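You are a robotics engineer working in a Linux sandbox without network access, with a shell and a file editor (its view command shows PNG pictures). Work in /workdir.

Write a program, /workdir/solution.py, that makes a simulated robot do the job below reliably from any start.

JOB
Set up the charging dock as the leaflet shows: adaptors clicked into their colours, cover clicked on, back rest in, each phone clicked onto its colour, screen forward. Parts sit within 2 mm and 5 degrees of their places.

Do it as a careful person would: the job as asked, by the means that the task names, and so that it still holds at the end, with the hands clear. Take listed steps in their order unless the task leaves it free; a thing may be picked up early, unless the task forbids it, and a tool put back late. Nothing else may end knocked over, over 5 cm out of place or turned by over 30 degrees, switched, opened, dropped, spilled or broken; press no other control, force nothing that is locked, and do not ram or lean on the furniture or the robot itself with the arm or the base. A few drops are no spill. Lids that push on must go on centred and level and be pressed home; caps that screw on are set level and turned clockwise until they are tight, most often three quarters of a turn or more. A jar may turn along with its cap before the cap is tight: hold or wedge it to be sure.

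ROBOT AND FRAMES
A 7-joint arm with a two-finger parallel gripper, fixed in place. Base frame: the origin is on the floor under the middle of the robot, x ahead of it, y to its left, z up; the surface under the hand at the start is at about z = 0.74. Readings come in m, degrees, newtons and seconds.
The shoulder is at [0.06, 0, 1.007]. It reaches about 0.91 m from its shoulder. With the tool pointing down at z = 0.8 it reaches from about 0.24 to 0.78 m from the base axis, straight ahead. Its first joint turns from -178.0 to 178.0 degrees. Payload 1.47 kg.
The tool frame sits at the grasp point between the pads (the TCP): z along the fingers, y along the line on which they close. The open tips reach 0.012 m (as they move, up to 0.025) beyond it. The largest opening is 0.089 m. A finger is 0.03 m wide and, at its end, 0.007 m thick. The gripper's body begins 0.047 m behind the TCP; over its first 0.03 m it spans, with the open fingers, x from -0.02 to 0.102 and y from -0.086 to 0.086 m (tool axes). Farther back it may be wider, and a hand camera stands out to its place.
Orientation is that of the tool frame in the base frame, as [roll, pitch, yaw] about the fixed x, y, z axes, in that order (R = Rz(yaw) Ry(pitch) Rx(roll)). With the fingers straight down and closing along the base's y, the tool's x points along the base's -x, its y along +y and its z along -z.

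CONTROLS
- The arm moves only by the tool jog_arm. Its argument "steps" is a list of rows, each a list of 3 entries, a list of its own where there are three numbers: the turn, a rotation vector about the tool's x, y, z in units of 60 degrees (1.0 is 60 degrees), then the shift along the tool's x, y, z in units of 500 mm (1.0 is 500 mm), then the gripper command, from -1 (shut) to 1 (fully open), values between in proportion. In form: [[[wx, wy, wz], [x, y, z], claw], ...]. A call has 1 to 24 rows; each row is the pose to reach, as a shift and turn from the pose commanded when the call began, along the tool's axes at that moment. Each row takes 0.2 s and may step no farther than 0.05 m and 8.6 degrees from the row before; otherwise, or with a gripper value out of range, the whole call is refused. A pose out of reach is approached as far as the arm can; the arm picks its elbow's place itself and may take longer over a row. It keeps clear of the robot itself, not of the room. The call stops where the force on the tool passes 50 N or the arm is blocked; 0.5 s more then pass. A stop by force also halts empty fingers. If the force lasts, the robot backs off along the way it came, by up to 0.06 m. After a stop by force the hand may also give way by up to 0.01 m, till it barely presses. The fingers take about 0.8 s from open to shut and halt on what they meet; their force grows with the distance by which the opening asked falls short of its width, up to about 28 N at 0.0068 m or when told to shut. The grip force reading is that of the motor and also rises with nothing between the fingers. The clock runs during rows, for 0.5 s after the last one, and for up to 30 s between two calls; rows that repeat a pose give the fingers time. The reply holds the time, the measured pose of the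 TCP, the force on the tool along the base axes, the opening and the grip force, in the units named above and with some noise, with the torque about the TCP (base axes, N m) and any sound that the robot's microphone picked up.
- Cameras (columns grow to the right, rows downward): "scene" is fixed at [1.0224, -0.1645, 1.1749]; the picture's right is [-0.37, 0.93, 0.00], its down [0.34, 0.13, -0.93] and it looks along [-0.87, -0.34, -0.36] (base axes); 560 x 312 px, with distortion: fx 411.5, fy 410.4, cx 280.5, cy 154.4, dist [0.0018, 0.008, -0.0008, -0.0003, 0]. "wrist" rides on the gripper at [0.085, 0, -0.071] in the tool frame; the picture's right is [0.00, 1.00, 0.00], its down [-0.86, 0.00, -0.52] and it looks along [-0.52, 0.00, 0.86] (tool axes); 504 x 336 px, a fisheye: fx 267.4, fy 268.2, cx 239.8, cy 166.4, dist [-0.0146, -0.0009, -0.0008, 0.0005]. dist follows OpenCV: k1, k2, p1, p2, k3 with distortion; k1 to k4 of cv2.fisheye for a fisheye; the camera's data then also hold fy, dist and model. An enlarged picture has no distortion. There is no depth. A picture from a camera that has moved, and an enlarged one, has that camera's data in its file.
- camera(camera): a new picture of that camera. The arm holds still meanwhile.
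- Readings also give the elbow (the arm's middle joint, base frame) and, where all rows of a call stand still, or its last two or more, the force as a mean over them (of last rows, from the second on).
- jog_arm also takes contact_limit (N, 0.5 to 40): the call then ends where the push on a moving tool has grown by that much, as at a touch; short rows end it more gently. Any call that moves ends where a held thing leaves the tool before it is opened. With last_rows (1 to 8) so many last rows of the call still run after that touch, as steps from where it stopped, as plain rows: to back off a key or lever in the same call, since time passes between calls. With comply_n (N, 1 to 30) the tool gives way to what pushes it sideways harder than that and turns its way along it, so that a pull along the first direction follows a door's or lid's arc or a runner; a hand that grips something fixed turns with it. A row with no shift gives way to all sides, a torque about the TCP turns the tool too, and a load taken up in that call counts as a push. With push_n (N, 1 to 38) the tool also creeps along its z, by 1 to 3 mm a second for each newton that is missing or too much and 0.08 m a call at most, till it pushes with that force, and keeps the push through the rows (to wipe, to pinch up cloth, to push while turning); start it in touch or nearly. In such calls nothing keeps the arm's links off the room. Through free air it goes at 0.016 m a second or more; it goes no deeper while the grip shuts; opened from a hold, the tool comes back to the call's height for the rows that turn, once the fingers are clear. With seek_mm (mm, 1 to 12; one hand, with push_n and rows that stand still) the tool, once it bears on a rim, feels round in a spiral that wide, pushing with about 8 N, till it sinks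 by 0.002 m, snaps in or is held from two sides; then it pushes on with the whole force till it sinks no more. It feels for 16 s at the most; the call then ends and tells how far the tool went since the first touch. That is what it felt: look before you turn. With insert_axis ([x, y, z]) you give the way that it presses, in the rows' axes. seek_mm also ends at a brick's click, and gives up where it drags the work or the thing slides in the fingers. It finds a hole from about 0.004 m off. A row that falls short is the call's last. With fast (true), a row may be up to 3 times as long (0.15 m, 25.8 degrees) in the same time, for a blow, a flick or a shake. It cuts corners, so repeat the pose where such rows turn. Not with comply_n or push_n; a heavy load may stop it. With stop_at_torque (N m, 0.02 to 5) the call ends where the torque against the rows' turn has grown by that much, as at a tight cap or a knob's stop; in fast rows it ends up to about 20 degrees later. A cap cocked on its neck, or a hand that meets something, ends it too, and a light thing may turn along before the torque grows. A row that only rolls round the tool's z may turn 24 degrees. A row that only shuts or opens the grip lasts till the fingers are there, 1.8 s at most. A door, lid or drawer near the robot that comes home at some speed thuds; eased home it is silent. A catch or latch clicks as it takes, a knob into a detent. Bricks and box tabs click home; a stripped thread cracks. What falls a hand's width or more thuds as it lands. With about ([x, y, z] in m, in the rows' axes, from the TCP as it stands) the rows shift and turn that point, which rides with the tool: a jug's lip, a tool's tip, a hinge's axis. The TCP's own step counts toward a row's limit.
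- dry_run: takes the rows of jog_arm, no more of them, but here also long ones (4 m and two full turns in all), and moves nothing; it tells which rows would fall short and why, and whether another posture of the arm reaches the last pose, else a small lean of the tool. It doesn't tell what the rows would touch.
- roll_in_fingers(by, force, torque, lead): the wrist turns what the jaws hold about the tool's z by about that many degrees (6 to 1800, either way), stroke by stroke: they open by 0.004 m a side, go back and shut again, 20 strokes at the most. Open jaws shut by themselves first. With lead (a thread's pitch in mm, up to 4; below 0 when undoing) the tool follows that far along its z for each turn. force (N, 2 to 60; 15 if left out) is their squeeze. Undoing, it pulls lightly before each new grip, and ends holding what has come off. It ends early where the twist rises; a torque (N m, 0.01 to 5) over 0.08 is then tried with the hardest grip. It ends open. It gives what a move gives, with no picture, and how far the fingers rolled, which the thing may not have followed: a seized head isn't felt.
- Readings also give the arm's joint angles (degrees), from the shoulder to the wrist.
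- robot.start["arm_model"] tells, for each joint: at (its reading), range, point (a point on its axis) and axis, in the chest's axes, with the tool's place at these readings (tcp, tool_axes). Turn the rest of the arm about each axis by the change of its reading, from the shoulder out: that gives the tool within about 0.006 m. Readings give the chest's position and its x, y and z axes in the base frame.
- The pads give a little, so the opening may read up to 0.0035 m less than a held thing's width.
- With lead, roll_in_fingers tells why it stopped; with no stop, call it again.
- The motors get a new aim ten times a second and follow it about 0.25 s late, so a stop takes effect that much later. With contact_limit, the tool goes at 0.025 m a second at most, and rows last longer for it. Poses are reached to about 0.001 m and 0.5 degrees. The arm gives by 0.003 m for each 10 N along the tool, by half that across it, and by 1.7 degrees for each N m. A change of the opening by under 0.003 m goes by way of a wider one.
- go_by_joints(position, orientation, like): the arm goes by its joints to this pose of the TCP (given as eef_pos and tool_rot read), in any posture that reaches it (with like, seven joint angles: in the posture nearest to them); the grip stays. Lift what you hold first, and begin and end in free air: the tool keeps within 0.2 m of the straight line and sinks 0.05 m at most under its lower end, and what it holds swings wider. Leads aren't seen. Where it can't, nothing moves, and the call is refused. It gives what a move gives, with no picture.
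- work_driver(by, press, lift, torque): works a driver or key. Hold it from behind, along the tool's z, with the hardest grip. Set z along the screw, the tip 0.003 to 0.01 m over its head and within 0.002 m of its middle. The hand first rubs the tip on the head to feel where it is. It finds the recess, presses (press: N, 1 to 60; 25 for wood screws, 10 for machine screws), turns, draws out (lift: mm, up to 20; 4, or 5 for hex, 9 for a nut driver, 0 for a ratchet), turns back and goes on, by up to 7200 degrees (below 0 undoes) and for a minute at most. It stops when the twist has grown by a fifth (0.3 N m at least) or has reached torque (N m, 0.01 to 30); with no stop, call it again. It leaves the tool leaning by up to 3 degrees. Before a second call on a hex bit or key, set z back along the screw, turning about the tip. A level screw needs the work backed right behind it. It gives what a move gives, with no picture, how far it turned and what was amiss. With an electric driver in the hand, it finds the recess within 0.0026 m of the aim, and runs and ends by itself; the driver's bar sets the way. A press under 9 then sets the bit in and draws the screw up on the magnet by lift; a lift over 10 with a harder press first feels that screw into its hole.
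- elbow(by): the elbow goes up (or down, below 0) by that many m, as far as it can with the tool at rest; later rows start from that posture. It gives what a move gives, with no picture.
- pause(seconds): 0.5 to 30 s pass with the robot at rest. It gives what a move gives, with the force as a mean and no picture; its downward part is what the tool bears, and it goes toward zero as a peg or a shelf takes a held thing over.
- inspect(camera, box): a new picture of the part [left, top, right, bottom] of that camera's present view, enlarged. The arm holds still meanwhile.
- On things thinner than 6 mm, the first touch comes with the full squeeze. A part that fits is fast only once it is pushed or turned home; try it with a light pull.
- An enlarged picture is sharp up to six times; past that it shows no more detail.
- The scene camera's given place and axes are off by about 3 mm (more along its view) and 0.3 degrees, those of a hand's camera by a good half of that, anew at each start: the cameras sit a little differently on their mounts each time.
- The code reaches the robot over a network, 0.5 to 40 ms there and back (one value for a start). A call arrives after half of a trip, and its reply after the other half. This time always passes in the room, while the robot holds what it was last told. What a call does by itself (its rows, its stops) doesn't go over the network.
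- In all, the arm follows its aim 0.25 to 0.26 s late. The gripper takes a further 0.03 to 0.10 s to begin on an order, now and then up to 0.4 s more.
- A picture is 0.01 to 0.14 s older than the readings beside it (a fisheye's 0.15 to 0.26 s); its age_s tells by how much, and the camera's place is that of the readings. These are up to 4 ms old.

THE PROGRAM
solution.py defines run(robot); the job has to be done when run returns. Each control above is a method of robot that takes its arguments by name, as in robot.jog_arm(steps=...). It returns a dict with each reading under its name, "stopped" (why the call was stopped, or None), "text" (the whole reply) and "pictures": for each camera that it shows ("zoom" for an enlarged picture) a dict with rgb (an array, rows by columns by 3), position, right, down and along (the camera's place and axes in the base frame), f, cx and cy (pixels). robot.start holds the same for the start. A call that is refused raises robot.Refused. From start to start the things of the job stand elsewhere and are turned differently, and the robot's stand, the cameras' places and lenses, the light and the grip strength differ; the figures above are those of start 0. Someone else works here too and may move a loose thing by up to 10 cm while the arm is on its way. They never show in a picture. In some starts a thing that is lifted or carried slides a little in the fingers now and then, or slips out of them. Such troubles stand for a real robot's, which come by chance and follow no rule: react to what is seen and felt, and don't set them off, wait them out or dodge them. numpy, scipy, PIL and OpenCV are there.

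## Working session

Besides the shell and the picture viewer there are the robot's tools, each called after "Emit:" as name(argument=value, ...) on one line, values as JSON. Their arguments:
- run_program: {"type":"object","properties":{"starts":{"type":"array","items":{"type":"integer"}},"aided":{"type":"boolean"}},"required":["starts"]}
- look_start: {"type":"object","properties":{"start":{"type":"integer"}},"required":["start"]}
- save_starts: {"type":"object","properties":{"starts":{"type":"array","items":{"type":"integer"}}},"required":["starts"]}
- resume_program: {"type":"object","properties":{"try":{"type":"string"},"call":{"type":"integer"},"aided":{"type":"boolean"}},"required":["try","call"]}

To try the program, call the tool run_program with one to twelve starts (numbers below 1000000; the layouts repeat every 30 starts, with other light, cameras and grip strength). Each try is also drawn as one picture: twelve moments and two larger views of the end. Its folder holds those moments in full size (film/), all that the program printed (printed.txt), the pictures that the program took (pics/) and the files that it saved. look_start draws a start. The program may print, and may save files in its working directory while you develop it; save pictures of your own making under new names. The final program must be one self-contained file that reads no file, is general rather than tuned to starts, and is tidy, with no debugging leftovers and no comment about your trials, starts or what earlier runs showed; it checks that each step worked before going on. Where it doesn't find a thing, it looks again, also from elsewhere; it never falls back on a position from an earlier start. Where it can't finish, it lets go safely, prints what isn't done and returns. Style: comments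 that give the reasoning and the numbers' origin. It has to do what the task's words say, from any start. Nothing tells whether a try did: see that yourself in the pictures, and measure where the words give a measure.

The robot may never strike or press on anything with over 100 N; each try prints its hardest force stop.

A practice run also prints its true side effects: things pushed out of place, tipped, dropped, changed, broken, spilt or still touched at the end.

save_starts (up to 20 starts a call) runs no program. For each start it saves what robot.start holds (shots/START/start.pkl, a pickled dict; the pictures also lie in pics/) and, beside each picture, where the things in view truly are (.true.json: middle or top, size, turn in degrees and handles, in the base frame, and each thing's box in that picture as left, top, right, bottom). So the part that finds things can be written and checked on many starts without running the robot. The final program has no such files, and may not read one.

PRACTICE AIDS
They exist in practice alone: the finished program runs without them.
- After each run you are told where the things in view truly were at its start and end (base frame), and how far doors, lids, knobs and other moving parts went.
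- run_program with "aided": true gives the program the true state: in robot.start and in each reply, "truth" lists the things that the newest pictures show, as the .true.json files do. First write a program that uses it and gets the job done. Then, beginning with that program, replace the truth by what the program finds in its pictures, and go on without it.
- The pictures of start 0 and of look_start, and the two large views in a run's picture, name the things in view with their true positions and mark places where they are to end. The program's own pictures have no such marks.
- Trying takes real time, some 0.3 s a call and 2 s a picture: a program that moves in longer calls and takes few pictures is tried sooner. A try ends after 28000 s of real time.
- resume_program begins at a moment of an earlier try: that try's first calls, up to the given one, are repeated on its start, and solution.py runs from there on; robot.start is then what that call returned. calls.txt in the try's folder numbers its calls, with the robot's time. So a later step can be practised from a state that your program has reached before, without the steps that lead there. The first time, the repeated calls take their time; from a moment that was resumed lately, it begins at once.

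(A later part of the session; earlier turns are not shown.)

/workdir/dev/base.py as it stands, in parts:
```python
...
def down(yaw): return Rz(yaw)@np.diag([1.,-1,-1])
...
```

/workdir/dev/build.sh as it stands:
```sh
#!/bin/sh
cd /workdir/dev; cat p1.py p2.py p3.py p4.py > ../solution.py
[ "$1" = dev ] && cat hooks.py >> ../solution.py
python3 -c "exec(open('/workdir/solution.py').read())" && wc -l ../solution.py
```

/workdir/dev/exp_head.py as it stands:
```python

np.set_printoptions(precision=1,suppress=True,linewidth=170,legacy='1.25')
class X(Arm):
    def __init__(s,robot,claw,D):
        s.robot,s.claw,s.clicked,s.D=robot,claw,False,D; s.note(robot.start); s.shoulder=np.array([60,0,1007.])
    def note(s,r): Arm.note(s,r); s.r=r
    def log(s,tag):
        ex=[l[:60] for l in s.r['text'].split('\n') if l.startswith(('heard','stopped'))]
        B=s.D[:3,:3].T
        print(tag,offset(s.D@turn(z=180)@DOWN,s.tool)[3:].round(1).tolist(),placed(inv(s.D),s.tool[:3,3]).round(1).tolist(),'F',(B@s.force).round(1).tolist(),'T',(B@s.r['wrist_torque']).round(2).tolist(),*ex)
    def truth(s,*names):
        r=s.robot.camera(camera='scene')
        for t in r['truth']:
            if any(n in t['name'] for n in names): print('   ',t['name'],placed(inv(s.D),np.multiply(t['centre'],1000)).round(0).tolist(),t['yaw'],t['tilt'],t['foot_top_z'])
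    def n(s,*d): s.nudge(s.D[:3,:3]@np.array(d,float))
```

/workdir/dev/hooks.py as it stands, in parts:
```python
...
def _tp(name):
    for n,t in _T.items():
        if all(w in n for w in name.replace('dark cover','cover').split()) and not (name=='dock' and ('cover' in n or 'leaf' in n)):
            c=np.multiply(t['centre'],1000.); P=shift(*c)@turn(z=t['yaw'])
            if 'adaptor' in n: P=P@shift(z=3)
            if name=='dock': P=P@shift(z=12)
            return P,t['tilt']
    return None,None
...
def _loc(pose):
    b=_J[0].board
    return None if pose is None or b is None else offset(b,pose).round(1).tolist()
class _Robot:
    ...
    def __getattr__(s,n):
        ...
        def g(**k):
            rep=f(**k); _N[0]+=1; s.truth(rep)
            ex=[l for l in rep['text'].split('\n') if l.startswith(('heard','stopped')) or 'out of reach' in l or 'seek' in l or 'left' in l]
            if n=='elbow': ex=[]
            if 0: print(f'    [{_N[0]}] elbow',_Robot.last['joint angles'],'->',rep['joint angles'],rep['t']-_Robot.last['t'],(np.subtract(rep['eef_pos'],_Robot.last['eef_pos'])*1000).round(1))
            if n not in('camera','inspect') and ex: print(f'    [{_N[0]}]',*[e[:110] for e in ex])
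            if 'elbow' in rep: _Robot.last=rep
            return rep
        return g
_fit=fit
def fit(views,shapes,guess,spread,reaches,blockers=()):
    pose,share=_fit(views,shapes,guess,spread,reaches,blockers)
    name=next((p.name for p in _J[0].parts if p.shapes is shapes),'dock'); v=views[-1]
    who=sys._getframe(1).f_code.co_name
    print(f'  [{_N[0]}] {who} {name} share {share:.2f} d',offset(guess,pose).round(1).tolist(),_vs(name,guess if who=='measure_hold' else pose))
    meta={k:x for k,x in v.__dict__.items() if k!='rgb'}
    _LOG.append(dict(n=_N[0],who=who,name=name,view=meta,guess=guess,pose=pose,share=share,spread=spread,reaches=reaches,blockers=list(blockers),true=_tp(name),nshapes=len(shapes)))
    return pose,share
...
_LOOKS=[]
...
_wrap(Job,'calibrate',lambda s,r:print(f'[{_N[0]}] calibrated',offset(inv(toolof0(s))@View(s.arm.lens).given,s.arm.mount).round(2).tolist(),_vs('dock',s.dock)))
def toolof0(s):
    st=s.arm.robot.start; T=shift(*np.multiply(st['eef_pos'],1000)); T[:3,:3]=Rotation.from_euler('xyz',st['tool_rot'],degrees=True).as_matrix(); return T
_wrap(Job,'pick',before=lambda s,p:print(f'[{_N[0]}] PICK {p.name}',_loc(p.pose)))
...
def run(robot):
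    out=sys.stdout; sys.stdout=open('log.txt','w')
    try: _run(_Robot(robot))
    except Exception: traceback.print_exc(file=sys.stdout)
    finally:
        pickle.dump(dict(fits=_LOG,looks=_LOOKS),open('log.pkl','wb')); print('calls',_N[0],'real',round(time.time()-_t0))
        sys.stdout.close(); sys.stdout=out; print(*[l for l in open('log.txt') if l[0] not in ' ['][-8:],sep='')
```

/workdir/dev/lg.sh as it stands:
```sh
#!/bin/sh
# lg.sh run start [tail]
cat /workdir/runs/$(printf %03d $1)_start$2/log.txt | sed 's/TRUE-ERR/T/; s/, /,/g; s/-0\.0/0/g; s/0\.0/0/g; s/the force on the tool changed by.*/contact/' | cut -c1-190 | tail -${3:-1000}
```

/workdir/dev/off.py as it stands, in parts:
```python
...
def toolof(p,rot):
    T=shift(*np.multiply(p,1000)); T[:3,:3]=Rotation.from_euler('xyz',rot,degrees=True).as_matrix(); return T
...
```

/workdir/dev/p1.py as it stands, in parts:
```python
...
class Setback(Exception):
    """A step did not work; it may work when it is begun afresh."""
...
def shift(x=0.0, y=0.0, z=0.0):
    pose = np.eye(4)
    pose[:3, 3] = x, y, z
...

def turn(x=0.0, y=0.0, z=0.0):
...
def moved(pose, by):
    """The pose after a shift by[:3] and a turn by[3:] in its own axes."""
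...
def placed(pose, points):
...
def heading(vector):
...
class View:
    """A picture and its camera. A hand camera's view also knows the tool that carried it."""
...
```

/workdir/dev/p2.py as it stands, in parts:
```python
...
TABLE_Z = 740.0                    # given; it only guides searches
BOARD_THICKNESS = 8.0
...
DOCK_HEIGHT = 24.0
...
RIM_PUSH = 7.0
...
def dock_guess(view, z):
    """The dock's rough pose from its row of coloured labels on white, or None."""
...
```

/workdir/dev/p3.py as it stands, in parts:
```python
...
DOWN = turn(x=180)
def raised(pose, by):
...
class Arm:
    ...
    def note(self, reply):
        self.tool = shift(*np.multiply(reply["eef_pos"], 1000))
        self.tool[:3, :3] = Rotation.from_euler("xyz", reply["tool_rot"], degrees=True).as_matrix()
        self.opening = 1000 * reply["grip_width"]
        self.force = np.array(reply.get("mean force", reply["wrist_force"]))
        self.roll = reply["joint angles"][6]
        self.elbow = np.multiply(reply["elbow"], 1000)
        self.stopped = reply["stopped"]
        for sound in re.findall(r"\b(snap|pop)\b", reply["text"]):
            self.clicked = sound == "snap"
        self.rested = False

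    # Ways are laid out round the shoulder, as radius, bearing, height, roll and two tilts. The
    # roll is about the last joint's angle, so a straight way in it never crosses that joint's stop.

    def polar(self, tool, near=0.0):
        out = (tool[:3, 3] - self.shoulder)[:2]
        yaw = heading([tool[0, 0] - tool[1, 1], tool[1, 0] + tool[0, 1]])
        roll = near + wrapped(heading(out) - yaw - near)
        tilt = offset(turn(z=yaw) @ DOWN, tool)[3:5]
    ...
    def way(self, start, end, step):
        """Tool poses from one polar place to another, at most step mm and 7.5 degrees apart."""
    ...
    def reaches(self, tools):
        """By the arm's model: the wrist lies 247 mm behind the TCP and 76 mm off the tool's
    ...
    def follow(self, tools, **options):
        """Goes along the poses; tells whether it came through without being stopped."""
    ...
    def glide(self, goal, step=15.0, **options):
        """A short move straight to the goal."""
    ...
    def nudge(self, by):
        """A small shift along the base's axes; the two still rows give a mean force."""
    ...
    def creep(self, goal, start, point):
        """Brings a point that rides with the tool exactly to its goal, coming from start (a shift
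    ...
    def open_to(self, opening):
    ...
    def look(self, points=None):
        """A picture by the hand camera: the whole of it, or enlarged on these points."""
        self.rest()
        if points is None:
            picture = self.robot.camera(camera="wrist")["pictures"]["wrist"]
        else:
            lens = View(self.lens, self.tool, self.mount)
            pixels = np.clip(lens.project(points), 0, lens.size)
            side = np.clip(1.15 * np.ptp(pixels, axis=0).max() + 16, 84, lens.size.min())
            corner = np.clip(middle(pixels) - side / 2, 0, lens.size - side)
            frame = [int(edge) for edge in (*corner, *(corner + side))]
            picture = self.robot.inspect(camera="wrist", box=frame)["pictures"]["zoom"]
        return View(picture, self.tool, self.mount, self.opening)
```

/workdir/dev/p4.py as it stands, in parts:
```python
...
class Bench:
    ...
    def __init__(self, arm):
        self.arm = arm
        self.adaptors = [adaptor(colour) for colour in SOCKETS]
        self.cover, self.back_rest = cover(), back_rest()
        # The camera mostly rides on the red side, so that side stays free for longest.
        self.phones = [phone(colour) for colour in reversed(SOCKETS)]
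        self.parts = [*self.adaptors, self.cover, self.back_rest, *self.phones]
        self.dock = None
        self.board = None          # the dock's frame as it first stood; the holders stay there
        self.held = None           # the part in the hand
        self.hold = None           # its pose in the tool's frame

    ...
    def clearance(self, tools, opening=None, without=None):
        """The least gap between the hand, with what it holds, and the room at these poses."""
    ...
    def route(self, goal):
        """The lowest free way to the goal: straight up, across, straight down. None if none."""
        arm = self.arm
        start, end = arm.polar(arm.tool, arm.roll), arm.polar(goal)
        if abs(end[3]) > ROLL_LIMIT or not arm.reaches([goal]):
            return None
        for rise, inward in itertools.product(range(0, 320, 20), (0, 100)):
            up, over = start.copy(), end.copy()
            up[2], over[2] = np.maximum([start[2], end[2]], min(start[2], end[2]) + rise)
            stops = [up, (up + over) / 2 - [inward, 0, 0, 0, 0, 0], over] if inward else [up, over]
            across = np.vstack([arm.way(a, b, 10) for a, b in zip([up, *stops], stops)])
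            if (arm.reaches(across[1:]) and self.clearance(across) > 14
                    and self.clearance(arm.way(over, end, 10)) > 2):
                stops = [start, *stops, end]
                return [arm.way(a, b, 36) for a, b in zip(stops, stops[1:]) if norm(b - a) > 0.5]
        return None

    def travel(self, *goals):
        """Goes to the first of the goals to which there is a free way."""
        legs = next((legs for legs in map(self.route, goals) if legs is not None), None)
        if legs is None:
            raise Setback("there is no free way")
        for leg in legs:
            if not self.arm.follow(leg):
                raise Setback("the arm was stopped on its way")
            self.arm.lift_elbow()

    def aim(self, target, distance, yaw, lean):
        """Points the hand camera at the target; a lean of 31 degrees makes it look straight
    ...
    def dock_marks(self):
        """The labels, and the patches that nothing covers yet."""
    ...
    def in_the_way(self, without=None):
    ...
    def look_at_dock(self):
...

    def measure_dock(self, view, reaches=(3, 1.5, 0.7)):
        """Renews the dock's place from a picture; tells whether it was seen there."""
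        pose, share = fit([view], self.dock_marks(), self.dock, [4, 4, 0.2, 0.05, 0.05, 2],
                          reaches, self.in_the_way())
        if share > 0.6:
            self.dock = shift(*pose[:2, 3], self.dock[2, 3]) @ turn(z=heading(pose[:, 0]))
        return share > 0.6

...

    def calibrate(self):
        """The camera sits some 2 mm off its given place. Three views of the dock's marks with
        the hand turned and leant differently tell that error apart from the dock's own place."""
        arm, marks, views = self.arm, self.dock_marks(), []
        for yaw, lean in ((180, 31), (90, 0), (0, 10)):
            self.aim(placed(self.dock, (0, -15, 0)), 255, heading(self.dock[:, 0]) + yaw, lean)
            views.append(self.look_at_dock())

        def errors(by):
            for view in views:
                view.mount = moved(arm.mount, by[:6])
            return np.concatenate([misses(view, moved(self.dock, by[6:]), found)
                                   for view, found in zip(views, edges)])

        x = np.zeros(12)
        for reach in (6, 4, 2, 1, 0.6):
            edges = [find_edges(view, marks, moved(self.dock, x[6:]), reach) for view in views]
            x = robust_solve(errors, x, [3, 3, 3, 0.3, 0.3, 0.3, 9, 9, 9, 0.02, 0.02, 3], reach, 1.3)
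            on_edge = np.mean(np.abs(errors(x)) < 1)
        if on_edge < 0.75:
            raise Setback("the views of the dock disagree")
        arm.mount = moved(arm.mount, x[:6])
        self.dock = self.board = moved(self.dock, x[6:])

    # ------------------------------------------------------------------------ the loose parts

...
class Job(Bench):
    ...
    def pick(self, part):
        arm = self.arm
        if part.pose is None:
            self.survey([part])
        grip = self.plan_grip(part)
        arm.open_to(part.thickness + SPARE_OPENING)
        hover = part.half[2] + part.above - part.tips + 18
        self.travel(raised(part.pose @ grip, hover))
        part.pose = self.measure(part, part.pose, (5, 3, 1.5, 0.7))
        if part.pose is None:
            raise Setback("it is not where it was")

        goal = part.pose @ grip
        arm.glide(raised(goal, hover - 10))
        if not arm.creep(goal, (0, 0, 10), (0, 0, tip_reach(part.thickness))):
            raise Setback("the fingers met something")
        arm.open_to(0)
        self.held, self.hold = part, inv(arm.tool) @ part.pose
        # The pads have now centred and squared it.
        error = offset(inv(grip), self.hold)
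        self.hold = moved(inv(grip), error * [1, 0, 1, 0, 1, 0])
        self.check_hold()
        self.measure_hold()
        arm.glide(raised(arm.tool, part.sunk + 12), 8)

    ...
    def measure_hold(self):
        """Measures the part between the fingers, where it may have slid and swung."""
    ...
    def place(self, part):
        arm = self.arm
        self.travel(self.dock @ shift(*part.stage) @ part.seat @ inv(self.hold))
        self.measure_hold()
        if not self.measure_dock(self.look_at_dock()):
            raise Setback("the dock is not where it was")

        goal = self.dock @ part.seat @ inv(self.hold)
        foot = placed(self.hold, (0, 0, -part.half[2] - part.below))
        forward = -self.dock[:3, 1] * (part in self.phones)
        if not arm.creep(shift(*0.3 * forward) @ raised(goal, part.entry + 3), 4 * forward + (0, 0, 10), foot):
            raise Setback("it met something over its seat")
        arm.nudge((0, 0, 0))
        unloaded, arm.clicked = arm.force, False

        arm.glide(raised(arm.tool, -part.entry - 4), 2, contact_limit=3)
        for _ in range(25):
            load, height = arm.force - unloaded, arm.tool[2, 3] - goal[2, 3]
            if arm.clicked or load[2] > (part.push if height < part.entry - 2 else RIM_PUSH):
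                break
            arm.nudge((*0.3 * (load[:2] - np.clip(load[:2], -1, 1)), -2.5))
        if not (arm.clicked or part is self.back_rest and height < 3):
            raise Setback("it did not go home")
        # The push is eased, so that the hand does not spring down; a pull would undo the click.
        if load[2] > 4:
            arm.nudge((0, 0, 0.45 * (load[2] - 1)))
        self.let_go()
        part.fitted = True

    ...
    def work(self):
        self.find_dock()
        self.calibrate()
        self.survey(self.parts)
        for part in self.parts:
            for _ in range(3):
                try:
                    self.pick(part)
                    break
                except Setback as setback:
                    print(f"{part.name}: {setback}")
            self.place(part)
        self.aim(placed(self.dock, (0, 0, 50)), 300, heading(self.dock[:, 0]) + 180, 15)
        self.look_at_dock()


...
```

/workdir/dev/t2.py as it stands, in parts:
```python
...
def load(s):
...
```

```bash
cd /workdir; cat dev/p1.py dev/p2.py dev/p3.py dev/exp_head.py > solution.py; cat >> solution.py <<'E'
def run(robot):
    D=shift(598,150,772)@turn(z=-90); a=X(robot,-1,D)
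    for pitch,dx,dy,push in ((1.2,0,0,0),(-1.2,0,0,0),(0,1.1,0,0),(0,0,-1.1,0),(1.2,0,0,9),(0,1.1,0,9),(0,0,-1.1,9)):
        G=D@shift(78+dx,dy,23)@turn(y=pitch)@shift(z=117.6)@turn(z=180)@DOWN
        a.creep(G,(0,0,8),(0,0,117)); print('--',pitch,dx,dy,push); a.clicked=False
        a.glide(raised(a.tool,-10),2,contact_limit=3); a.log(' touch')
        for k in range(9):
            if a.clicked and a.force[2]>push-1.3 or a.clicked and not push: break
            a.n(0,0,-2)
        a.log(' end')
        if a.force[2]>3: a.n(0,0,0.45*a.force[2]); a.log(' ease')
        a.open_to(26); a.log(' open'); a.note(robot.pause(seconds=8)); print('   clicked',a.clicked); a.truth('blue cased')
        a.glide(D@shift(78,0,131.6)@turn(z=180)@DOWN); a.open_to(0); f=[]
        for k in range(12):
            if not a.clicked: break
            a.n(0,0,1.1); f.append(float(a.force[2]))
        print('   pull',f); a.glide(raised(a.tool,14))
E
```

```text
(no output)
```

Emit:
resume_program(try="017_start3", call=233, aided=true)

```text
start 3: the program ran to its end; ended at 402 s after 138 calls; force stops 0; side effects: dock blue phone is still touched; picture: runs/019_start3/film.png
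truly, at the start (base frame, m): white back rest middle [0.696, 0.15, 0.784], turned -90.0 degrees; red adaptor middle [0.648, 0.365, 0.766], turned -90.0 degrees; green adaptor middle [0.528, 0.365, 0.766], turned -90.0 degrees; blue adaptor middle [0.588, 0.365, 0.766], turned -90.0 degrees; dark dock cover middle [0.415, 0.087, 0.753], turned 149.0 degrees; red cased phone middle [0.666, -0.119, 0.812], turned -90.0 degrees; green cased phone middle [0.51, -0.045, 0.812], turned -90.0 degrees; blue cased phone middle [0.588, -0.082, 0.812], turned -90.0 degrees
truly, at the end (base frame, m): white back rest middle [0.608, 0.15, 0.81], turned -90.0 degrees; red adaptor middle [0.598, 0.228, 0.777], turned -90.0 degrees; green adaptor middle [0.598, 0.15, 0.777], turned -90.0 degrees; dark dock cover middle [0.596, 0.15, 0.779], turned -90.0 degrees; red cased phone middle [0.666, -0.119, 0.812], turned -90.0 degrees; green cased phone middle [0.51, -0.045, 0.812], turned -90.0 degrees; blue cased phone middle [0.596, 0.071, 0.86], turned -90.0 degrees; white charging dock middle [0.598, 0.15, 0.76], turned -90.0 degrees; grey work board middle [0.588, 0.15, 0.755], turned -90.0 degrees; dock leaflet middle [0.851, 0.085, 0.873], turned -90.0 degrees
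cased phone [78.0, 0.0, 75.0] -90.0 0 [0.786, 0.908]
   pull [-1.3]
-- 0 1.1 0 0
 touch [-0.0, 0.1, 0.2] [78.5, 0.2, 131.7] F [-0.5, 0.9, -2.8] T [0.03, 0.08, 0.01] heard: snap stopped in row 6: the force on the tool changed by as much a
 end [-0.0, 0.1, 0.2] [78.5, 0.2, 131.7] F [-0.5, 0.9, -2.8] T [0.03, 0.08, 0.01] heard: snap stopped in row 6: the force on the tool changed by as much a
 open [-0.0, 0.1, 0.2] [78.8, 0.5, 132.2] F [-0.2, 0.0, -0.4] T [0.03, -0.0, -0.01] heard: pop
   clicked False
    blue cased phone [78.0, 0.0, 75.0] -90.0 0 [0.786, 0.908]
   pull [0.02, -2.58, -1.17]
-- 0 0 -1.1 0
 touch [0.2, -0.2, 0.2] [77.4, -0.4, 148.3] F [-0.8, 3.0, -0.4] T [-0.01, -0.01, 0.01] stopped in row 3: the force on the tool changed by as much a
 end [0.1, 0.1, 0.2] [77.6, 0.3, 148.1] F [-0.2, -7.9, 26.3] T [-0.2, -0.17, 0.0]
 ease [0.2, 0.1, 0.2] [77.6, 0.2, 148.1] F [-2.0, 1.4, 7.4] T [0.06, 0.05, -0.01]
 open [0.2, 0.1, 0.2] [77.7, 0.1, 148.1] F [-0.1, 0.3, -0.0] T [-0.01, 0.02, 0.01]
   clicked False
    blue cased phone [78.0, 0.0, 75.0] -90.0 0 [0.786, 0.908]
   pull []
-- 1.2 0 0 9
 touch [-0.1, 1.0, 0.1] [80.1, 0.1, 132.2] F [0.1, -0.3, 1.0] T [-0.02, -0.03, -0.05]
 end [-0.1, 1.0, 0.1] [80.3, 4.2, 131.5] F [1.2, -5.3, 28.4] T [-0.73, -0.17, 0.1] heard: pop
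 ease [-0.4, 0.9, 0.1] [79.9, 1.9, 131.6] F [0.9, -0.1, 9.1] T [-0.04, -0.07, -0.02]
 open [-0.3, 0.9, 0.1] [80.0, 1.7, 131.6] F [-0.0, 0.2, 0.1] T [0.01, -0.0, -0.02]
   clicked False
    blue cased phone [75.0, 6.0, 81.0] -90.0 4 [0.791, 0.915]
   pull []
-- 0 1.1 0 9
 touch [-0.0, 0.1, 0.2] [79.1, -0.2, 130.4] F [-0.1, -0.8, -0.6] T [-0.01, -0.05, -0.02]
 end [-0.0, 0.2, 0.2] [79.9, -0.2, 119.4] F [0.5, -4.8, 10.7] T [-0.2, -0.04, 0.01]
 ease [-0.0, 0.2, 0.2] [79.9, -0.3, 119.4] F [1.3, -0.3, 3.7] T [-0.04, 0.06, 0.04]
 open [-0.0, 0.2, 0.2] [79.9, -0.4, 119.3] F [0.2, -0.3, 0.0] T [0.0, 0.01, 0.0]
   clicked True
    blue cased phone [78.0, 0.0, 75.0] -90.0 0 [0.786, 0.908]
   pull [-1.35, -1.3]
-- 0 0 -1.1 9
 touch [-0.3, 0.2, 0.2] [78.2, -1.6, 133.8] F [-0.1, 0.2, -1.1] T [0.02, 0.05, 0.0] stopped in row 6: the force on the tool changed by as much a
 end [-0.3, 0.2, 0.2] [77.9, -0.7, 130.0] F [-0.9, -0.0, 8.5] T [-0.15, -0.05, -0.04]
 ease [-0.3, 0.2, 0.2] [77.9, -0.7, 130.0] F [-0.7, 2.4, 3.7] T [-0.05, 0.03, -0.01]
 open [-0.2, 0.2, 0.2] [78.0, -0.8, 129.9] F [-0.3, 0.3, 0.1] T [0.04, -0.01, 0.01]
   clicked True
    blue cased phone [78.0, 0.0, 75.0] -90.0 0 [0.786, 0.908]
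   pull []
```

```bash
cd /workdir; head -22 runs/019_start3/printed.txt | cut -c1-150
```

```text
-- 1.2 0 0 0
 touch [0.2, 1.2, -0.3] [80.1, 0.6, 132.5] F [0.5, -0.1, 0.8] T [0.01, -0.01, 0.01] stopped in row 6: the force on the tool changed by as much a
 end [0.2, 1.0, -0.4] [78.2, 0.3, 131.4] F [-2.3, -2.1, 5.4] T [-0.05, -0.25, -0.05] heard: snap
 ease [0.2, 1.0, -0.4] [78.2, 0.3, 131.4] F [-3.1, 0.7, 0.7] T [0.08, -0.28, 0.01]
 open [0.2, 1.5, -0.3] [80.4, 0.4, 130.6] F [-1.0, -0.0, 0.2] T [0.0, 0.03, 0.0]
   clicked True
    blue cased phone [78.0, 0.0, 75.0] -90.0 0 [0.786, 0.908]
   pull [-1.95, -4.54, -1.13]
-- -1.2 0 0 0
 touch [0.1, -0.8, -0.1] [77.8, 0.2, 131.6] F [2.3, 0.6, -1.3] T [0.0, 0.17, 0.01] heard: snap stopped in row 6: the force on the tool changed by as m
 end [0.1, -0.8, -0.1] [77.8, 0.2, 131.6] F [2.3, 0.6, -1.3] T [0.0, 0.17, 0.01] heard: snap stopped in row 6: the force on the tool changed by as muc
 open [-0.1, -1.2, -0.1] [76.1, -0.2, 131.7] F [0.7, -0.2, -0.4] T [-0.04, -0.01, 0.01]
   clicked True
    blue cased phone [78.0, 0.0, 75.0] -90.0 0 [0.786, 0.908]
   pull [-1.3]
-- 0 1.1 0 0
 touch [-0.0, 0.1, 0.2] [78.5, 0.2, 131.7] F [-0.5, 0.9, -2.8] T [0.03, 0.08, 0.01] heard: snap stopped in row 6: the force on the tool changed by as 
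 end [-0.0, 0.1, 0.2] [78.5, 0.2, 131.7] F [-0.5, 0.9, -2.8] T [0.03, 0.08, 0.01] heard: snap stopped in row 6: the force on the tool changed by as mu
 open [-0.0, 0.1, 0.2] [78.8, 0.5, 132.2] F [-0.2, 0.0, -0.4] T [0.03, -0.0, -0.01] heard: pop
   clicked False
    blue cased phone [78.0, 0.0, 75.0] -90.0 0 [0.786, 0.908]
   pull [0.02, -2.58, -1.17]
```

```bash
cd /workdir
python3 - <<'E'
s=open('dev/p3.py').read()
s=s.replace('''        for sound in re.findall(r"\\b(snap|pop)\\b", reply["text"]):
            self.clicked = sound == "snap"
        self.rested = False
''','''        self.rested = False
        self.listen(reply)

    def listen(self, reply):
        """A latch snaps as it takes and pops as it lets go."""
        for sound in re.findall(r"\\b(snap|pop)\\b", reply["text"]):
            self.clicked = sound == "snap"
        return reply
''')
s=s.replace('self.robot.camera(camera="wrist")["pictures"]','self.listen(self.robot.camera(camera="wrist"))["pictures"]')
s=s.replace('self.robot.inspect(camera="wrist", box=frame)["pictures"]','self.listen(self.robot.inspect(camera="wrist", box=frame))["pictures"]')
open('dev/p3.py','w').write(s)

s=open('dev/p4.py').read()
a=s.index('        for rise, inward in itertools.product'); b=s.index('    def travel(')
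s=s[:a]+'''        detours = itertools.product(range(0, 320, 20), (0, 50, 100, 160))
        for rise, inward in sorted(detours, key=lambda detour: detour[0] + detour[1] / 3):
            up, over = start.copy(), end.copy()
            up[2], over[2] = np.maximum([start[2], end[2]], min(start[2], end[2]) + rise)
            pull = [inward, 0, 0, 0, 0, 0]
            stops = [up, up - pull, over - pull, over]
            across = np.vstack([arm.way(a, b, 10) for a, b in zip(stops, stops[1:])])
            if (arm.reaches(across[1:]) and self.clearance(across) > 11
                    and self.clearance(arm.way(over, end, 10)) > 2):
                stops = [start, *stops, end]
                return [arm.way(a, b, 36) for a, b in zip(stops, stops[1:]) if norm(b - a) > 0.5]
        return None

'''+s[b:]
a=s.index('    def measure_dock('); b=s.index('    def calibrate(')
s=s[:a]+'''    def measure_dock(self, reaches=(3, 1.5, 0.7)):
        """Renews the dock's place from a picture; tells whether it was seen there."""
        view = self.look_at_dock()
        height = 0.2 if self.calibrated else 5
        pose, share = fit([view], self.dock_marks(), self.dock, [4, 4, height, 0.05, 0.05, 2],
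                          reaches, self.in_the_way())
        if share > 0.55:
            self.dock = shift(*pose[:2, 3], self.dock[2, 3]) @ turn(z=heading(pose[:, 0]))
        return share > 0.55

    def spot_dock(self):
        """The dock's rough pose. Walls may stand close by, so the hand only turns where it is."""
        arm, z = self.arm, TABLE_Z + BOARD_THICKNESS + DOCK_HEIGHT
        guess = dock_guess(View(arm.robot.camera(camera="scene")["pictures"]["scene"]), z)
        for roll in (None, 110, 55, 0, -55, -110):
            if guess is None:
                here = arm.polar(arm.tool, arm.roll)
                if roll is not None:
                    arm.follow(arm.way(here, np.r_[here[:3], roll, 0, 0], 36))
                guess = dock_guess(arm.look(), z)
        if guess is None:
            raise Setback("the dock is not to be seen")
        self.dock = self.board = guess

    def find_dock(self):
        """Looks for the dock from above, around where it was last seen."""
        around = self.dock
        for x, y in ((0, -30), (-80, -100), (80, -100)):
            self.aim(placed(around, (x, y, 0)), 330, heading(around[:, 0]) + 180, 20)
            guess = dock_guess(self.arm.look(), around[2, 3])
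            if guess is not None:
                self.dock = guess
                if self.measure_dock((8, 5, 3, 1.5, 0.7)):
                    return
        self.dock = around
        raise Setback("the dock is not to be seen")

'''+s[b:]
s=s.replace('''        self.dock = None
        self.board''','''        self.calibrated = False
        self.dock = None
        self.board''')
s=s.replace('''        self.dock = self.board = moved(self.dock, x[6:])
''','''        self.dock = self.board = moved(self.dock, x[6:])
        self.calibrated = True
''')
s=s.replace("self.measure_dock(self.look_at_dock())","self.measure_dock()")
s=s.replace('''        self.find_dock()
        self.calibrate()''','''        self.spot_dock()
        self.find_dock()
        self.calibrate()''')
s=s.replace('''            if arm.clicked or load[2] > (part.push if height < part.entry - 2 else RIM_PUSH):
                break''','''            inside = height < part.entry - 2
            if load[2] > (part.push if inside and not arm.clicked else RIM_PUSH):
                break''')
s=s.replace('''        if load[2] > 4:
            arm.nudge((0, 0, 0.45 * (load[2] - 1)))''','''        arm.nudge((0, 0, 0.45 * (load[2] - 4)))''')
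s=s.replace("self.aim(placed(self.dock, (0, 0, 50)), 300, heading(self.dock[:, 0]) + 180, 15)","self.aim(placed(self.dock, (0, 22, 74)), 230, heading(self.dock[:, 0]) + 180, 25)")
s=s.replace('''        self.measure_hold()
        arm.glide(raised(arm.tool, part.sunk + 12), 8)''','''        arm.glide(raised(arm.tool, part.sunk + 12), 8)''')
open('dev/p4.py','w').write(s)

s=open('dev/hooks.py').read()
s=s.replace("if n not in('camera','inspect') and ex:","if ex:")
s=s.replace("            if 'elbow' in rep: _Robot.last=rep\n","""            if 'elbow' in rep: _Robot.last=rep
            if 'left the tool' in rep['text']:
                j=_J[0]; p=j.held; print('SLIP',p.name,'hand at',_loc(toolof(rep)@j.hold),'t',rep['t'])
                for dt in (0,1.0):
                    if dt: s.r.pause(seconds=dt)
                    r2=s.r.camera(camera='scene'); s.truth(r2); _LOOKS.append(dict(n=-1,view={'fisheye':False},board=None,truth={})); print('   now at',_loc(_tp(p.name)[0]),_tp(p.name)[1])
""")
s=s.replace("def toolof0(s):\n    st=s.arm.robot.start; T","def toolof0(s): return toolof(s.arm.robot.start)\ndef toolof(st):\n    T")
s=s.replace("            rep=f(**k); _N[0]+=1; s.truth(rep)\n","            rep=f(**k); _N[0]+=1; s.truth(rep)\n            if k.get('camera')=='scene': _LOOKS.append(dict(n=_N[0],view={'fisheye':False},board=None,truth={}))\n")
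s=s.replace("if l[0] not in ' ['][-8:]","if l[0] not in ' [' or 'now at' in l][-8:]")
open('dev/hooks.py','w').write(s)
E
dev/build.sh dev
```

```text
1066 ../solution.py
```

Emit:
run_program(starts=[4,6,7,8,9,10,13,25], aided=true)

```text
start 4: the program ran to its end; ended at 311 s after 312 calls; force stops 0; side effects: none; picture: runs/020_start4/film.png
truly, at the start (base frame, m): white back rest middle [0.696, 0.25, 0.784], turned -90.0 degrees; red adaptor middle [0.648, 0.465, 0.766], turned -90.0 degrees; green adaptor middle [0.528, 0.465, 0.766], turned -90.0 degrees; blue adaptor middle [0.588, 0.465, 0.766], turned -90.0 degrees; dark dock cover middle [0.403, 0.283, 0.752], turned 136.0 degrees; red cased phone middle [0.666, -0.019, 0.812], turned -90.0 degrees; green cased phone middle [0.51, 0.055, 0.812], turned -90.0 degrees; blue cased phone middle [0.588, 0.018, 0.812], turned -90.0 degrees; white charging dock middle [0.598, 0.25, 0.76], turned -90.0 degrees; grey work board middle [0.588, 0.25, 0.755], turned -90.0 degrees
truly, at the end (base frame, m): white back rest middle [0.606, 0.251, 0.81], turned -90.0 degrees; dark dock cover middle [0.596, 0.25, 0.779], turned -90.0 degrees; red cased phone middle [0.598, 0.328, 0.847], turned -90.0 degrees; green cased phone middle [0.598, 0.25, 0.847], turned -90.0 degrees; blue cased phone middle [0.598, 0.172, 0.847], turned -90.0 degrees; white charging dock middle [0.598, 0.25, 0.76], turned -90.0 degrees; grey work board middle [0.588, 0.25, 0.755], turned -90.0 degrees; dock leaflet middle [0.859, 0.263, 0.873], turned -93.0 degrees
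dark cover: it is not where it was
calls 312 real 511

start 6: the program ran to its end; ended at 119 s after 125 calls; force stops 0; side effects: none; picture: runs/020_start6/film.png
truly, at the start (base frame, m): white back rest middle [0.746, 0.15, 0.784], turned -90.0 degrees; red adaptor middle [0.698, 0.365, 0.766], turned -90.0 degrees; green adaptor middle [0.578, 0.365, 0.766], turned -90.0 degrees; blue adaptor middle [0.638, 0.365, 0.766], turned -90.0 degrees; dark dock cover middle [0.462, 0.109, 0.752], turned -124.0 degrees; red cased phone middle [0.716, -0.119, 0.812], turned -90.0 degrees; green cased phone middle [0.56, -0.045, 0.812], turned -90.0 degrees; blue cased phone middle [0.638, -0.082, 0.812], turned -90.0 degrees; white charging dock middle [0.648, 0.15, 0.76], turned -90.0 degrees; grey work board middle [0.638, 0.15, 0.755], turned -90.0 degrees
truly, at the end (base frame, m): white back rest middle [0.746, 0.15, 0.784], turned -90.0 degrees; red adaptor middle [0.648, 0.229, 0.777], turned -90.0 degrees; green adaptor middle [0.648, 0.151, 0.776], turned -90.0 degrees; blue adaptor middle [0.638, 0.365, 0.766], turned -90.0 degrees; dark dock cover middle [0.462, 0.109, 0.752], turned -124.0 degrees; red cased phone middle [0.716, -0.119, 0.812], turned -90.0 degrees; green cased phone middle [0.56, -0.045, 0.812], turned -90.0 degrees; blue cased phone middle [0.638, -0.082, 0.812], turned -90.0 degrees; white charging dock middle [0.648, 0.15, 0.76], turned -90.0 degrees; grey work board middle [0.638, 0.15, 0.755], turned -90.0 degrees; dock leaflet middle [0.917, 0.115, 0.873], turned -88.0 degrees
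blue adaptor: it is not between the fingers
Traceback (most recent call last):
Refused: row 1 steps farther than a row can; nothing moved
calls 124 real 209

start 7: the program ran to its end; ended at 96 s after 95 calls; force stops 0; side effects: none; picture: runs/020_start7/film.png
truly, at the start (base frame, m): white back rest middle [0.25, -0.646, 0.784], turned 180.0 degrees; red adaptor middle [0.465, -0.598, 0.766], turned 180.0 degrees; green adaptor middle [0.465, -0.478, 0.766], turned 180.0 degrees; blue adaptor middle [0.465, -0.538, 0.766], turned 180.0 degrees; dark dock cover middle [0.176, -0.346, 0.752], turned 109.0 degrees; red cased phone middle [-0.019, -0.616, 0.812], turned 180.0 degrees; green cased phone middle [0.055, -0.46, 0.812], turned 180.0 degrees; blue cased phone middle [0.018, -0.538, 0.812], turned 180.0 degrees; white charging dock middle [0.25, -0.548, 0.76], turned 180.0 degrees; grey work board middle [0.25, -0.538, 0.755], turned 180.0 degrees
truly, at the end (base frame, m): white back rest middle [0.25, -0.646, 0.784], turned 180.0 degrees; red adaptor middle [0.328, -0.548, 0.776], turned -180.0 degrees; green adaptor middle [0.34, -0.479, 0.764], turned -180.0 degrees; blue adaptor middle [0.465, -0.538, 0.766], turned 180.0 degrees; dark dock cover middle [0.176, -0.346, 0.752], turned 109.0 degrees; red cased phone middle [-0.019, -0.616, 0.812], turned 180.0 degrees; green cased phone middle [0.055, -0.46, 0.812], turned 180.0 degrees; blue cased phone middle [0.018, -0.538, 0.812], turned 180.0 degrees; white charging dock middle [0.25, -0.548, 0.76], turned 180.0 degrees; grey work board middle [0.25, -0.538, 0.755], turned 180.0 degrees; dock leaflet middle [0.266, -0.801, 0.873], turned -177.0 degrees
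SLIP green adaptor hand at [18.6, -47.6, 41.8, -0.1, 0.2, -0.1] t 94.5
   now at [-90.1, -68.4, -4.0, -0.0, 0.0, -0.2] 0
   now at [-90.1, -68.4, -4.0, -0.0, 0.0, -0.2] 0
Not done: the arm was stopped on its way
calls 92 real 178

start 8: the program ran to its end; ended at 318 s after 316 calls; force stops 0; side effects: none; picture: runs/020_start8/film.png
truly, at the start (base frame, m): white back rest middle [0.2, -0.646, 0.784], turned 180.0 degrees; red adaptor middle [0.415, -0.598, 0.766], turned -180.0 degrees; green adaptor middle [0.415, -0.478, 0.766], turned 180.0 degrees; blue adaptor middle [0.415, -0.538, 0.766], turned -180.0 degrees; dark dock cover middle [0.002, -0.407, 0.755], turned -3.0 degrees; red cased phone middle [-0.069, -0.616, 0.812], turned -180.0 degrees; green cased phone middle [0.005, -0.46, 0.812], turned -180.0 degrees; blue cased phone middle [-0.032, -0.538, 0.812], turned -180.0 degrees; white charging dock middle [0.2, -0.548, 0.76], turned 180.0 degrees; grey work board middle [0.2, -0.538, 0.755], turned 180.0 degrees
truly, at the end (base frame, m): white back rest middle [0.201, -0.556, 0.81], turned -180.0 degrees; dark dock cover middle [0.2, -0.546, 0.779], turned -180.0 degrees; red cased phone middle [0.278, -0.548, 0.847], turned -180.0 degrees; green cased phone middle [0.2, -0.548, 0.847], turned -180.0 degrees; blue cased phone middle [0.122, -0.548, 0.847], turned -180.0 degrees; white charging dock middle [0.2, -0.548, 0.76], turned 180.0 degrees; grey work board middle [0.2, -0.538, 0.755], turned 180.0 degrees; dock leaflet middle [0.167, -0.803, 0.873], turned -178.0 degrees
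calls 316 real 521

start 9: the program ran to its end; ended at 294 s after 292 calls; force stops 0; side effects: none; picture: runs/020_start9/film.png
truly, at the start (base frame, m): white back rest middle [0.696, 0.25, 0.784], turned -90.0 degrees; red adaptor middle [0.648, 0.465, 0.766], turned -90.0 degrees; green adaptor middle [0.528, 0.465, 0.766], turned -90.0 degrees; blue adaptor middle [0.588, 0.465, 0.766], turned -90.0 degrees; dark dock cover middle [0.414, 0.253, 0.753], turned -172.0 degrees; red cased phone middle [0.666, -0.019, 0.812], turned -90.0 degrees; green cased phone middle [0.51, 0.055, 0.812], turned -90.0 degrees; blue cased phone middle [0.588, 0.018, 0.812], turned -90.0 degrees
truly, at the end (base frame, m): white back rest middle [0.606, 0.25, 0.81], turned -90.0 degrees; dark dock cover middle [0.596, 0.25, 0.779], turned -90.0 degrees; red cased phone middle [0.598, 0.328, 0.847], turned -90.0 degrees; green cased phone middle [0.598, 0.25, 0.847], turned -90.0 degrees; blue cased phone middle [0.598, 0.172, 0.847], turned -90.0 degrees; white charging dock middle [0.598, 0.25, 0.76], turned -90.0 degrees; grey work board middle [0.588, 0.25, 0.755], turned -90.0 degrees; dock leaflet middle [0.856, 0.314, 0.873], turned -94.0 degrees
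calls 292 real 484

start 10: the program ran to its end; ended at 284 s after 295 calls; force stops 0; side effects: dock red phone is still touched; picture: runs/020_start10/film.png
truly, at the start (base frame, m): white back rest middle [0.3, -0.646, 0.784], turned -180.0 degrees; red adaptor middle [0.515, -0.598, 0.766], turned -180.0 degrees; green adaptor middle [0.515, -0.478, 0.766], turned 180.0 degrees; blue adaptor middle [0.515, -0.538, 0.766], turned -180.0 degrees; dark dock cover middle [0.257, -0.397, 0.754], turned -143.0 degrees; red cased phone middle [0.031, -0.616, 0.812], turned -180.0 degrees; green cased phone middle [0.105, -0.46, 0.812], turned -180.0 degrees; blue cased phone middle [0.068, -0.538, 0.812], turned -180.0 degrees; white charging dock middle [0.3, -0.548, 0.76], turned -180.0 degrees; grey work board middle [0.3, -0.538, 0.755], turned -180.0 degrees
truly, at the end (base frame, m): white back rest middle [0.3, -0.557, 0.81], turned 180.0 degrees; red adaptor middle [0.378, -0.548, 0.776], turned 180.0 degrees; dark dock cover middle [0.3, -0.546, 0.779], turned 180.0 degrees; red cased phone middle [0.379, -0.545, 0.853], turned -180.0 degrees; green cased phone middle [0.3, -0.548, 0.847], turned -180.0 degrees; blue cased phone middle [0.222, -0.548, 0.847], turned -180.0 degrees; white charging dock middle [0.3, -0.548, 0.76], turned 180.0 degrees; grey work board middle [0.3, -0.538, 0.755], turned 180.0 degrees; dock leaflet middle [0.299, -0.803, 0.873], turned -179.0 degrees
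Not done: it met something over its seat
calls 295 real 450

start 13: the program ran to its end; ended at 310 s after 307 calls; force stops 0; side effects: none; picture: runs/020_start13/film.png
truly, at the start (base frame, m): white back rest middle [0.3, -0.646, 0.784], turned 180.0 degrees; red adaptor middle [0.515, -0.598, 0.766], turned -180.0 degrees; green adaptor middle [0.515, -0.478, 0.766], turned 180.0 degrees; blue adaptor middle [0.515, -0.538, 0.766], turned -180.0 degrees; dark dock cover middle [0.316, -0.406, 0.755], turned 7.0 degrees; red cased phone middle [0.031, -0.616, 0.812], turned -180.0 degrees; green cased phone middle [0.105, -0.46, 0.812], turned -180.0 degrees; blue cased phone middle [0.068, -0.538, 0.812], turned -180.0 degrees
truly, at the end (base frame, m): white back rest middle [0.3, -0.557, 0.81], turned 180.0 degrees; dark dock cover middle [0.3, -0.546, 0.779], turned 180.0 degrees; red cased phone middle [0.378, -0.548, 0.847], turned 180.0 degrees; green cased phone middle [0.3, -0.548, 0.847], turned 180.0 degrees; blue cased phone middle [0.222, -0.548, 0.847], turned 180.0 degrees; white charging dock middle [0.3, -0.548, 0.76], turned -180.0 degrees; grey work board middle [0.3, -0.538, 0.755], turned -180.0 degrees; dock leaflet middle [0.355, -0.82, 0.873], turned -179.0 degrees
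calls 307 real 517

start 25: the program ran to its end; ended at 230 s after 228 calls; force stops 1, the hardest at 50 N; side effects: dock rest is still touched; dock rest does not stay where it was left; picture: runs/020_start25/film.png
truly, at the start (base frame, m): white back rest middle [0.696, 0.2, 0.784], turned -90.0 degrees; red adaptor middle [0.648, 0.415, 0.766], turned -90.0 degrees; green adaptor middle [0.528, 0.415, 0.766], turned -90.0 degrees; blue adaptor middle [0.588, 0.415, 0.766], turned -90.0 degrees; dark dock cover middle [0.665, 0.48, 0.755], turned 172.0 degrees; red cased phone middle [0.666, -0.069, 0.812], turned -90.0 degrees; green cased phone middle [0.51, 0.005, 0.812], turned -90.0 degrees; blue cased phone middle [0.588, -0.032, 0.812], turned -90.0 degrees; white charging dock middle [0.598, 0.2, 0.76], turned -90.0 degrees; grey work board middle [0.588, 0.2, 0.755], turned -90.0 degrees
truly, at the end (base frame, m): white back rest middle [0.608, 0.199, 0.82], turned -90.0 degrees; red adaptor middle [0.598, 0.278, 0.776], turned -90.0 degrees; green adaptor middle [0.598, 0.201, 0.776], turned -90.0 degrees; dark dock cover middle [0.596, 0.2, 0.779], turned -90.0 degrees; red cased phone middle [0.666, -0.069, 0.812], turned -90.0 degrees; green cased phone middle [0.51, 0.005, 0.812], turned -90.0 degrees; blue cased phone middle [0.588, -0.032, 0.812], turned -90.0 degrees; white charging dock middle [0.598, 0.2, 0.76], turned -90.0 degrees; grey work board middle [0.588, 0.2, 0.755], turned -90.0 degrees; dock leaflet middle [0.845, 0.203, 0.873], turned -91.0 degrees
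dark cover: it is not where it was
dark cover: the arm was stopped on its way
Not done: it did not go home
calls 228 real 390
```

```bash
cd /workdir; echo == 4; dev/lg.sh 20 4 | grep "dark cover"; echo == 6; dev/lg.sh 20 6 | sed -n '/PICK blue adaptor/,$p' | grep -v "^    [a-z ^~]" | cut -c1-140; echo == 10; dev/lg.sh 20 10 7; echo == 25; dev/lg.sh 20 25 | sed -n '/PICK dark cover/,$p' | cut -c1-150
```

```text
== 4
  [21] measure dark cover share 1.00 d [1.7,0.9,-0.3,-2.8,1.9,1.1] T [-0.2,-0.3,0.3,-2.7,1.9,-0.3] tilt 3
[135] PICK dark cover [-33.2,-194.5,-19.3,0.9,4.2,-134.3]
  [140] measure dark cover share 02 d [-0.2,0.3,0.1,0,0.1,0] T [-26.6,-69.4,0.4,-2.1,2.8,-34.3] tilt 2
dark cover: it is not where it was
[140] PICK dark cover None
  [145] measure dark cover share 1.00 d [2.2,1.1,-0.8,-0.6,2.0,0.9] T [-0.9,-0.7,-0.2,-0.6,2.0,-0.1] tilt 2
  [149] measure dark cover share 0.99 d [0.5,0.4,-0.7,-0.6,0.2,0.1] T [-0.4,-0.3,-1.0,-1.2,2.1,0] tilt 2
[157] PLACE dark cover w 40
  [163] measure_hold dark cover share 0.95 d [-0.2,-0.4,0.5,0,0.1,-0.1] T [0.1,0.6,-0.4,-0.1,-0.2,0.2] tilt 0
== 6
[107] PICK blue adaptor [-214.7,-9.9,-3.0,0.1,0,-0.1]
  grip [0,0,20] flip 0 lean 0
    [109] out of reach,approached as far as the arm can: row 7 (row 7: joint 1 at its end (1 is at the shoulder); short
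    [110] posture [175.5,-81.6,-91.8,62.0,-81.7,92.5,-32.3] [0.3519,0303,1.0467] [674.0,30,826.0,-60,0,0]
  [112] measure blue adaptor share 0.98 d [-0.5,0.4,-0.1,0,0,0.2] T [-0.4,-0.3,0.6,0.1,0,0.3] tilt 0
    [113] out of reach,approached as far as the arm can: row 1 (row 1: joint 1 at its end (1 is at the shoulder); short
    [114] out of reach,approached as far as the arm can: row 1 (row 1: joint 1 at its end (1 is at the shoulder); short
    [115] out of reach,approached as far as the arm can: row 1 (row 1: joint 1 at its end (1 is at the shoulder); short
    [116] out of reach,approached as far as the arm can: row 1 (row 1: joint 1 at its end (1 is at the shoulder); short
    [117] out of reach,approached as far as the arm can: row 1 (row 1: joint 1 at its end (1 is at the shoulder); short
    [118] out of reach,approached as far as the arm can: row 1 (row 1: joint 1 at its end (1 is at the shoulder); short
    [119] out of reach,approached as far as the arm can: row 1 (row 1: joint 1 at its end (1 is at the shoulder); short
    [120] out of reach,approached as far as the arm can: row 1 (row 1: joint 1 at its end (1 is at the shoulder); short
    [121] out of reach,approached as far as the arm can: row 1 (row 1: joint 1 at its end (1 is at the shoulder); short
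    [121] creep True [16.4,2.0,20.9] [-0.2,0.3,0.7]
blue adaptor: it is not between the fingers
[122] PICK blue adaptor None
    [123] out of reach,approached as far as the arm can: row 1 (row 1: joint 1 at its end (1 is at the shoulder); short
Traceback (most recent call last):
  File "solution.py",line 1062,in run
  File "solution.py",line 979,in run
    Job(Arm(robot)).work()
  File "solution.py",line 968,in work
  File "solution.py",line 1036,in g
  File "solution.py",line 888,in pick
  File "solution.py",line 851,in survey
  File "solution.py",line 741,in aim
  File "solution.py",line 1036,in g
  File "solution.py",line 730,in travel
  File "solution.py",line 597,in follow
  File "solution.py",line 592,in jog
  File "solution.py",line 1009,in g
Refused: row 1 steps farther than a row can; nothing moved
calls 124 real 209
== 10
[285] PLACE red phone w 10.2
  [290] measure_hold red phone share 0.38 d [-0.7,-0.1,-2.3,-0.1,1.4,0.1] T [0.2,1.1,10.9,-0.3,-0.2,0.1] tilt 1
  [291] measure_dock dock share 1.00 d [0.3,0,0,0,0,0] T [0.4,0.2,0,0,0,-0.1] tilt 0
    [295] stopped in row 1: contact
    [295] creep False [-0.4,-2.4,8.2] [-0.2,0.1,-0.2]
Not done: it met something over its seat
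calls 295 real 450
== 25
[151] PICK dark cover [-280.2,68.0,-17.2,-0.5,1.1,-98.5]
  grip [4.0,0,24.0] flip 0 lean 20
    [156] posture [57.2,71.6,-38.3,44.1,24.4,56.7,44.4] [0.2441,0.2252,1.063] [772.0,39.0,807.0,47.0,2.0,20]
  [158] measure dark cover share 0.40 d [0,-0.2,-1.9,-0.5,1.8,0] T [0,-0.7,-2.2,-1.5,2.1,-0.4] tilt 0
dark cover: it is not where it was
[158] PICK dark cover None
    [159] stopped in row 2: the force on the tool passed its limit at 50 N (the readings are from after the stop); the c
dark cover: the arm was stopped on its way
[159] PICK dark cover None
  [166] measure dark cover share 1.00 d [0.5,1.1,1.4,0.5,0.3,-0.2] T [0.5,-1.0,-0.7,0.5,0.3,0.1] tilt 0
  grip [4.0,0,24.0] flip 0 lean 20
    [168] posture [49.1,64.8,-15.3,49.4,-3.1,53.9,52.4] [0.2593,0.2075,1.0862] [762.0,38.0,807.0,45.0,-1.0,21.0]
  [170] measure dark cover share 0.74 d [-0.8,0.7,-1.0,-1.2,1.2,0.1] T [-0.4,-0.3,-1.7,-0.7,1.5,0.2] tilt 0
    [178] creep True [-0.7,-0.6,-0.4] [0,-0.1,0.1]
[180] PLACE dark cover w 39.8
  [187] measure_hold dark cover share 0.74 d [-0.1,-0.3,1.3,0,-1.2,0.1] T [0.3,0.6,-1.1,0.2,0.2,0.2] tilt 2
  [188] measure_dock dock share 1.00 d [0,0.1,0,0,0,0.1] T [-0.2,-0.1,-0.1,0,0,0.2] tilt 0
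    [193] creep True [0.8,0.8,0.6] [-0.1,0.1,-0.1]
    [194] nudge [0,0,0] off [0.6,0.6,17.2,0.1,0.1,0.1] F [0,0.2,-0.8]
    [195] stopped in row 10: contact
    [196] nudge [0,0.2,-2.5] off [0.1,0.8,0.8,-0.1,0.2,0] F [-0.3,-1.6,2.8]
    [197] heard: snap
    [197] nudge [-0.3,0,-2.5] off [-0.1,0.5,-1.4,-0.3,0.1,-0.1] F [0.7,-2.1,3.8]
    [198] nudge [-0.4,0,-2.5] off [0,0.5,-1.4,-0.2,0,0] F [0.2,-0.5,6.2]
    [199] nudge [0,0,-2.5] off [0,0.5,-1.4,-0.2,0,0] F [1.4,-6.1,12.5]
    [200] nudge [0,0,4.2] off [0,0.5,-1.4,-0.2,0,0] F [-0.4,0.6,4.5]
[202] PICK white back rest [-0.5,98.6,12.1,0,-0.1,-0.1]
  grip [-32.0,0,35.0] flip 0 lean 0
  [207] measure white back rest share 1.00 d [0.5,-0.2,0,0,0,0.1] T [-0.4,0.2,0,0,-0.2,0.1] tilt 0
    [213] creep True [0.3,-0.2,0] [0.1,0.2,0.1]
[215] PLACE white back rest w 4.0
  [218] measure_hold white back rest share 0.79 d [0,0,0.8,0,0,0.1] T [-0.5,-0.1,0.1,0.1,-0.2,0.2] tilt 0
  [219] measure_dock dock share 1.00 d [0.3,0.1,0,0,0,0] T [0.1,0,-0.1,0,0,0.1] tilt 0
    [224] creep True [0.3,0.7,0.2] [-0.1,-0.2,-0.1]
    [225] nudge [0,0,0] off [0.3,0.9,15.6,0.1,-0.2,0.1] F [0.1,0.1,-0.6]
    [226] stopped in row 5: contact
    [227] nudge [0,0,-2.5] off [0.5,1.1,9.5,0,-0.3,0.1] F [-0.4,-1.6,2.7]
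    [228] nudge [-0.2,0,-2.5] off [0.6,1.2,9.4,-0.1,-0.4,0.1] F [-1.1,-2.8,5.1]
Not done: it did not go home
calls 228 real 390
```

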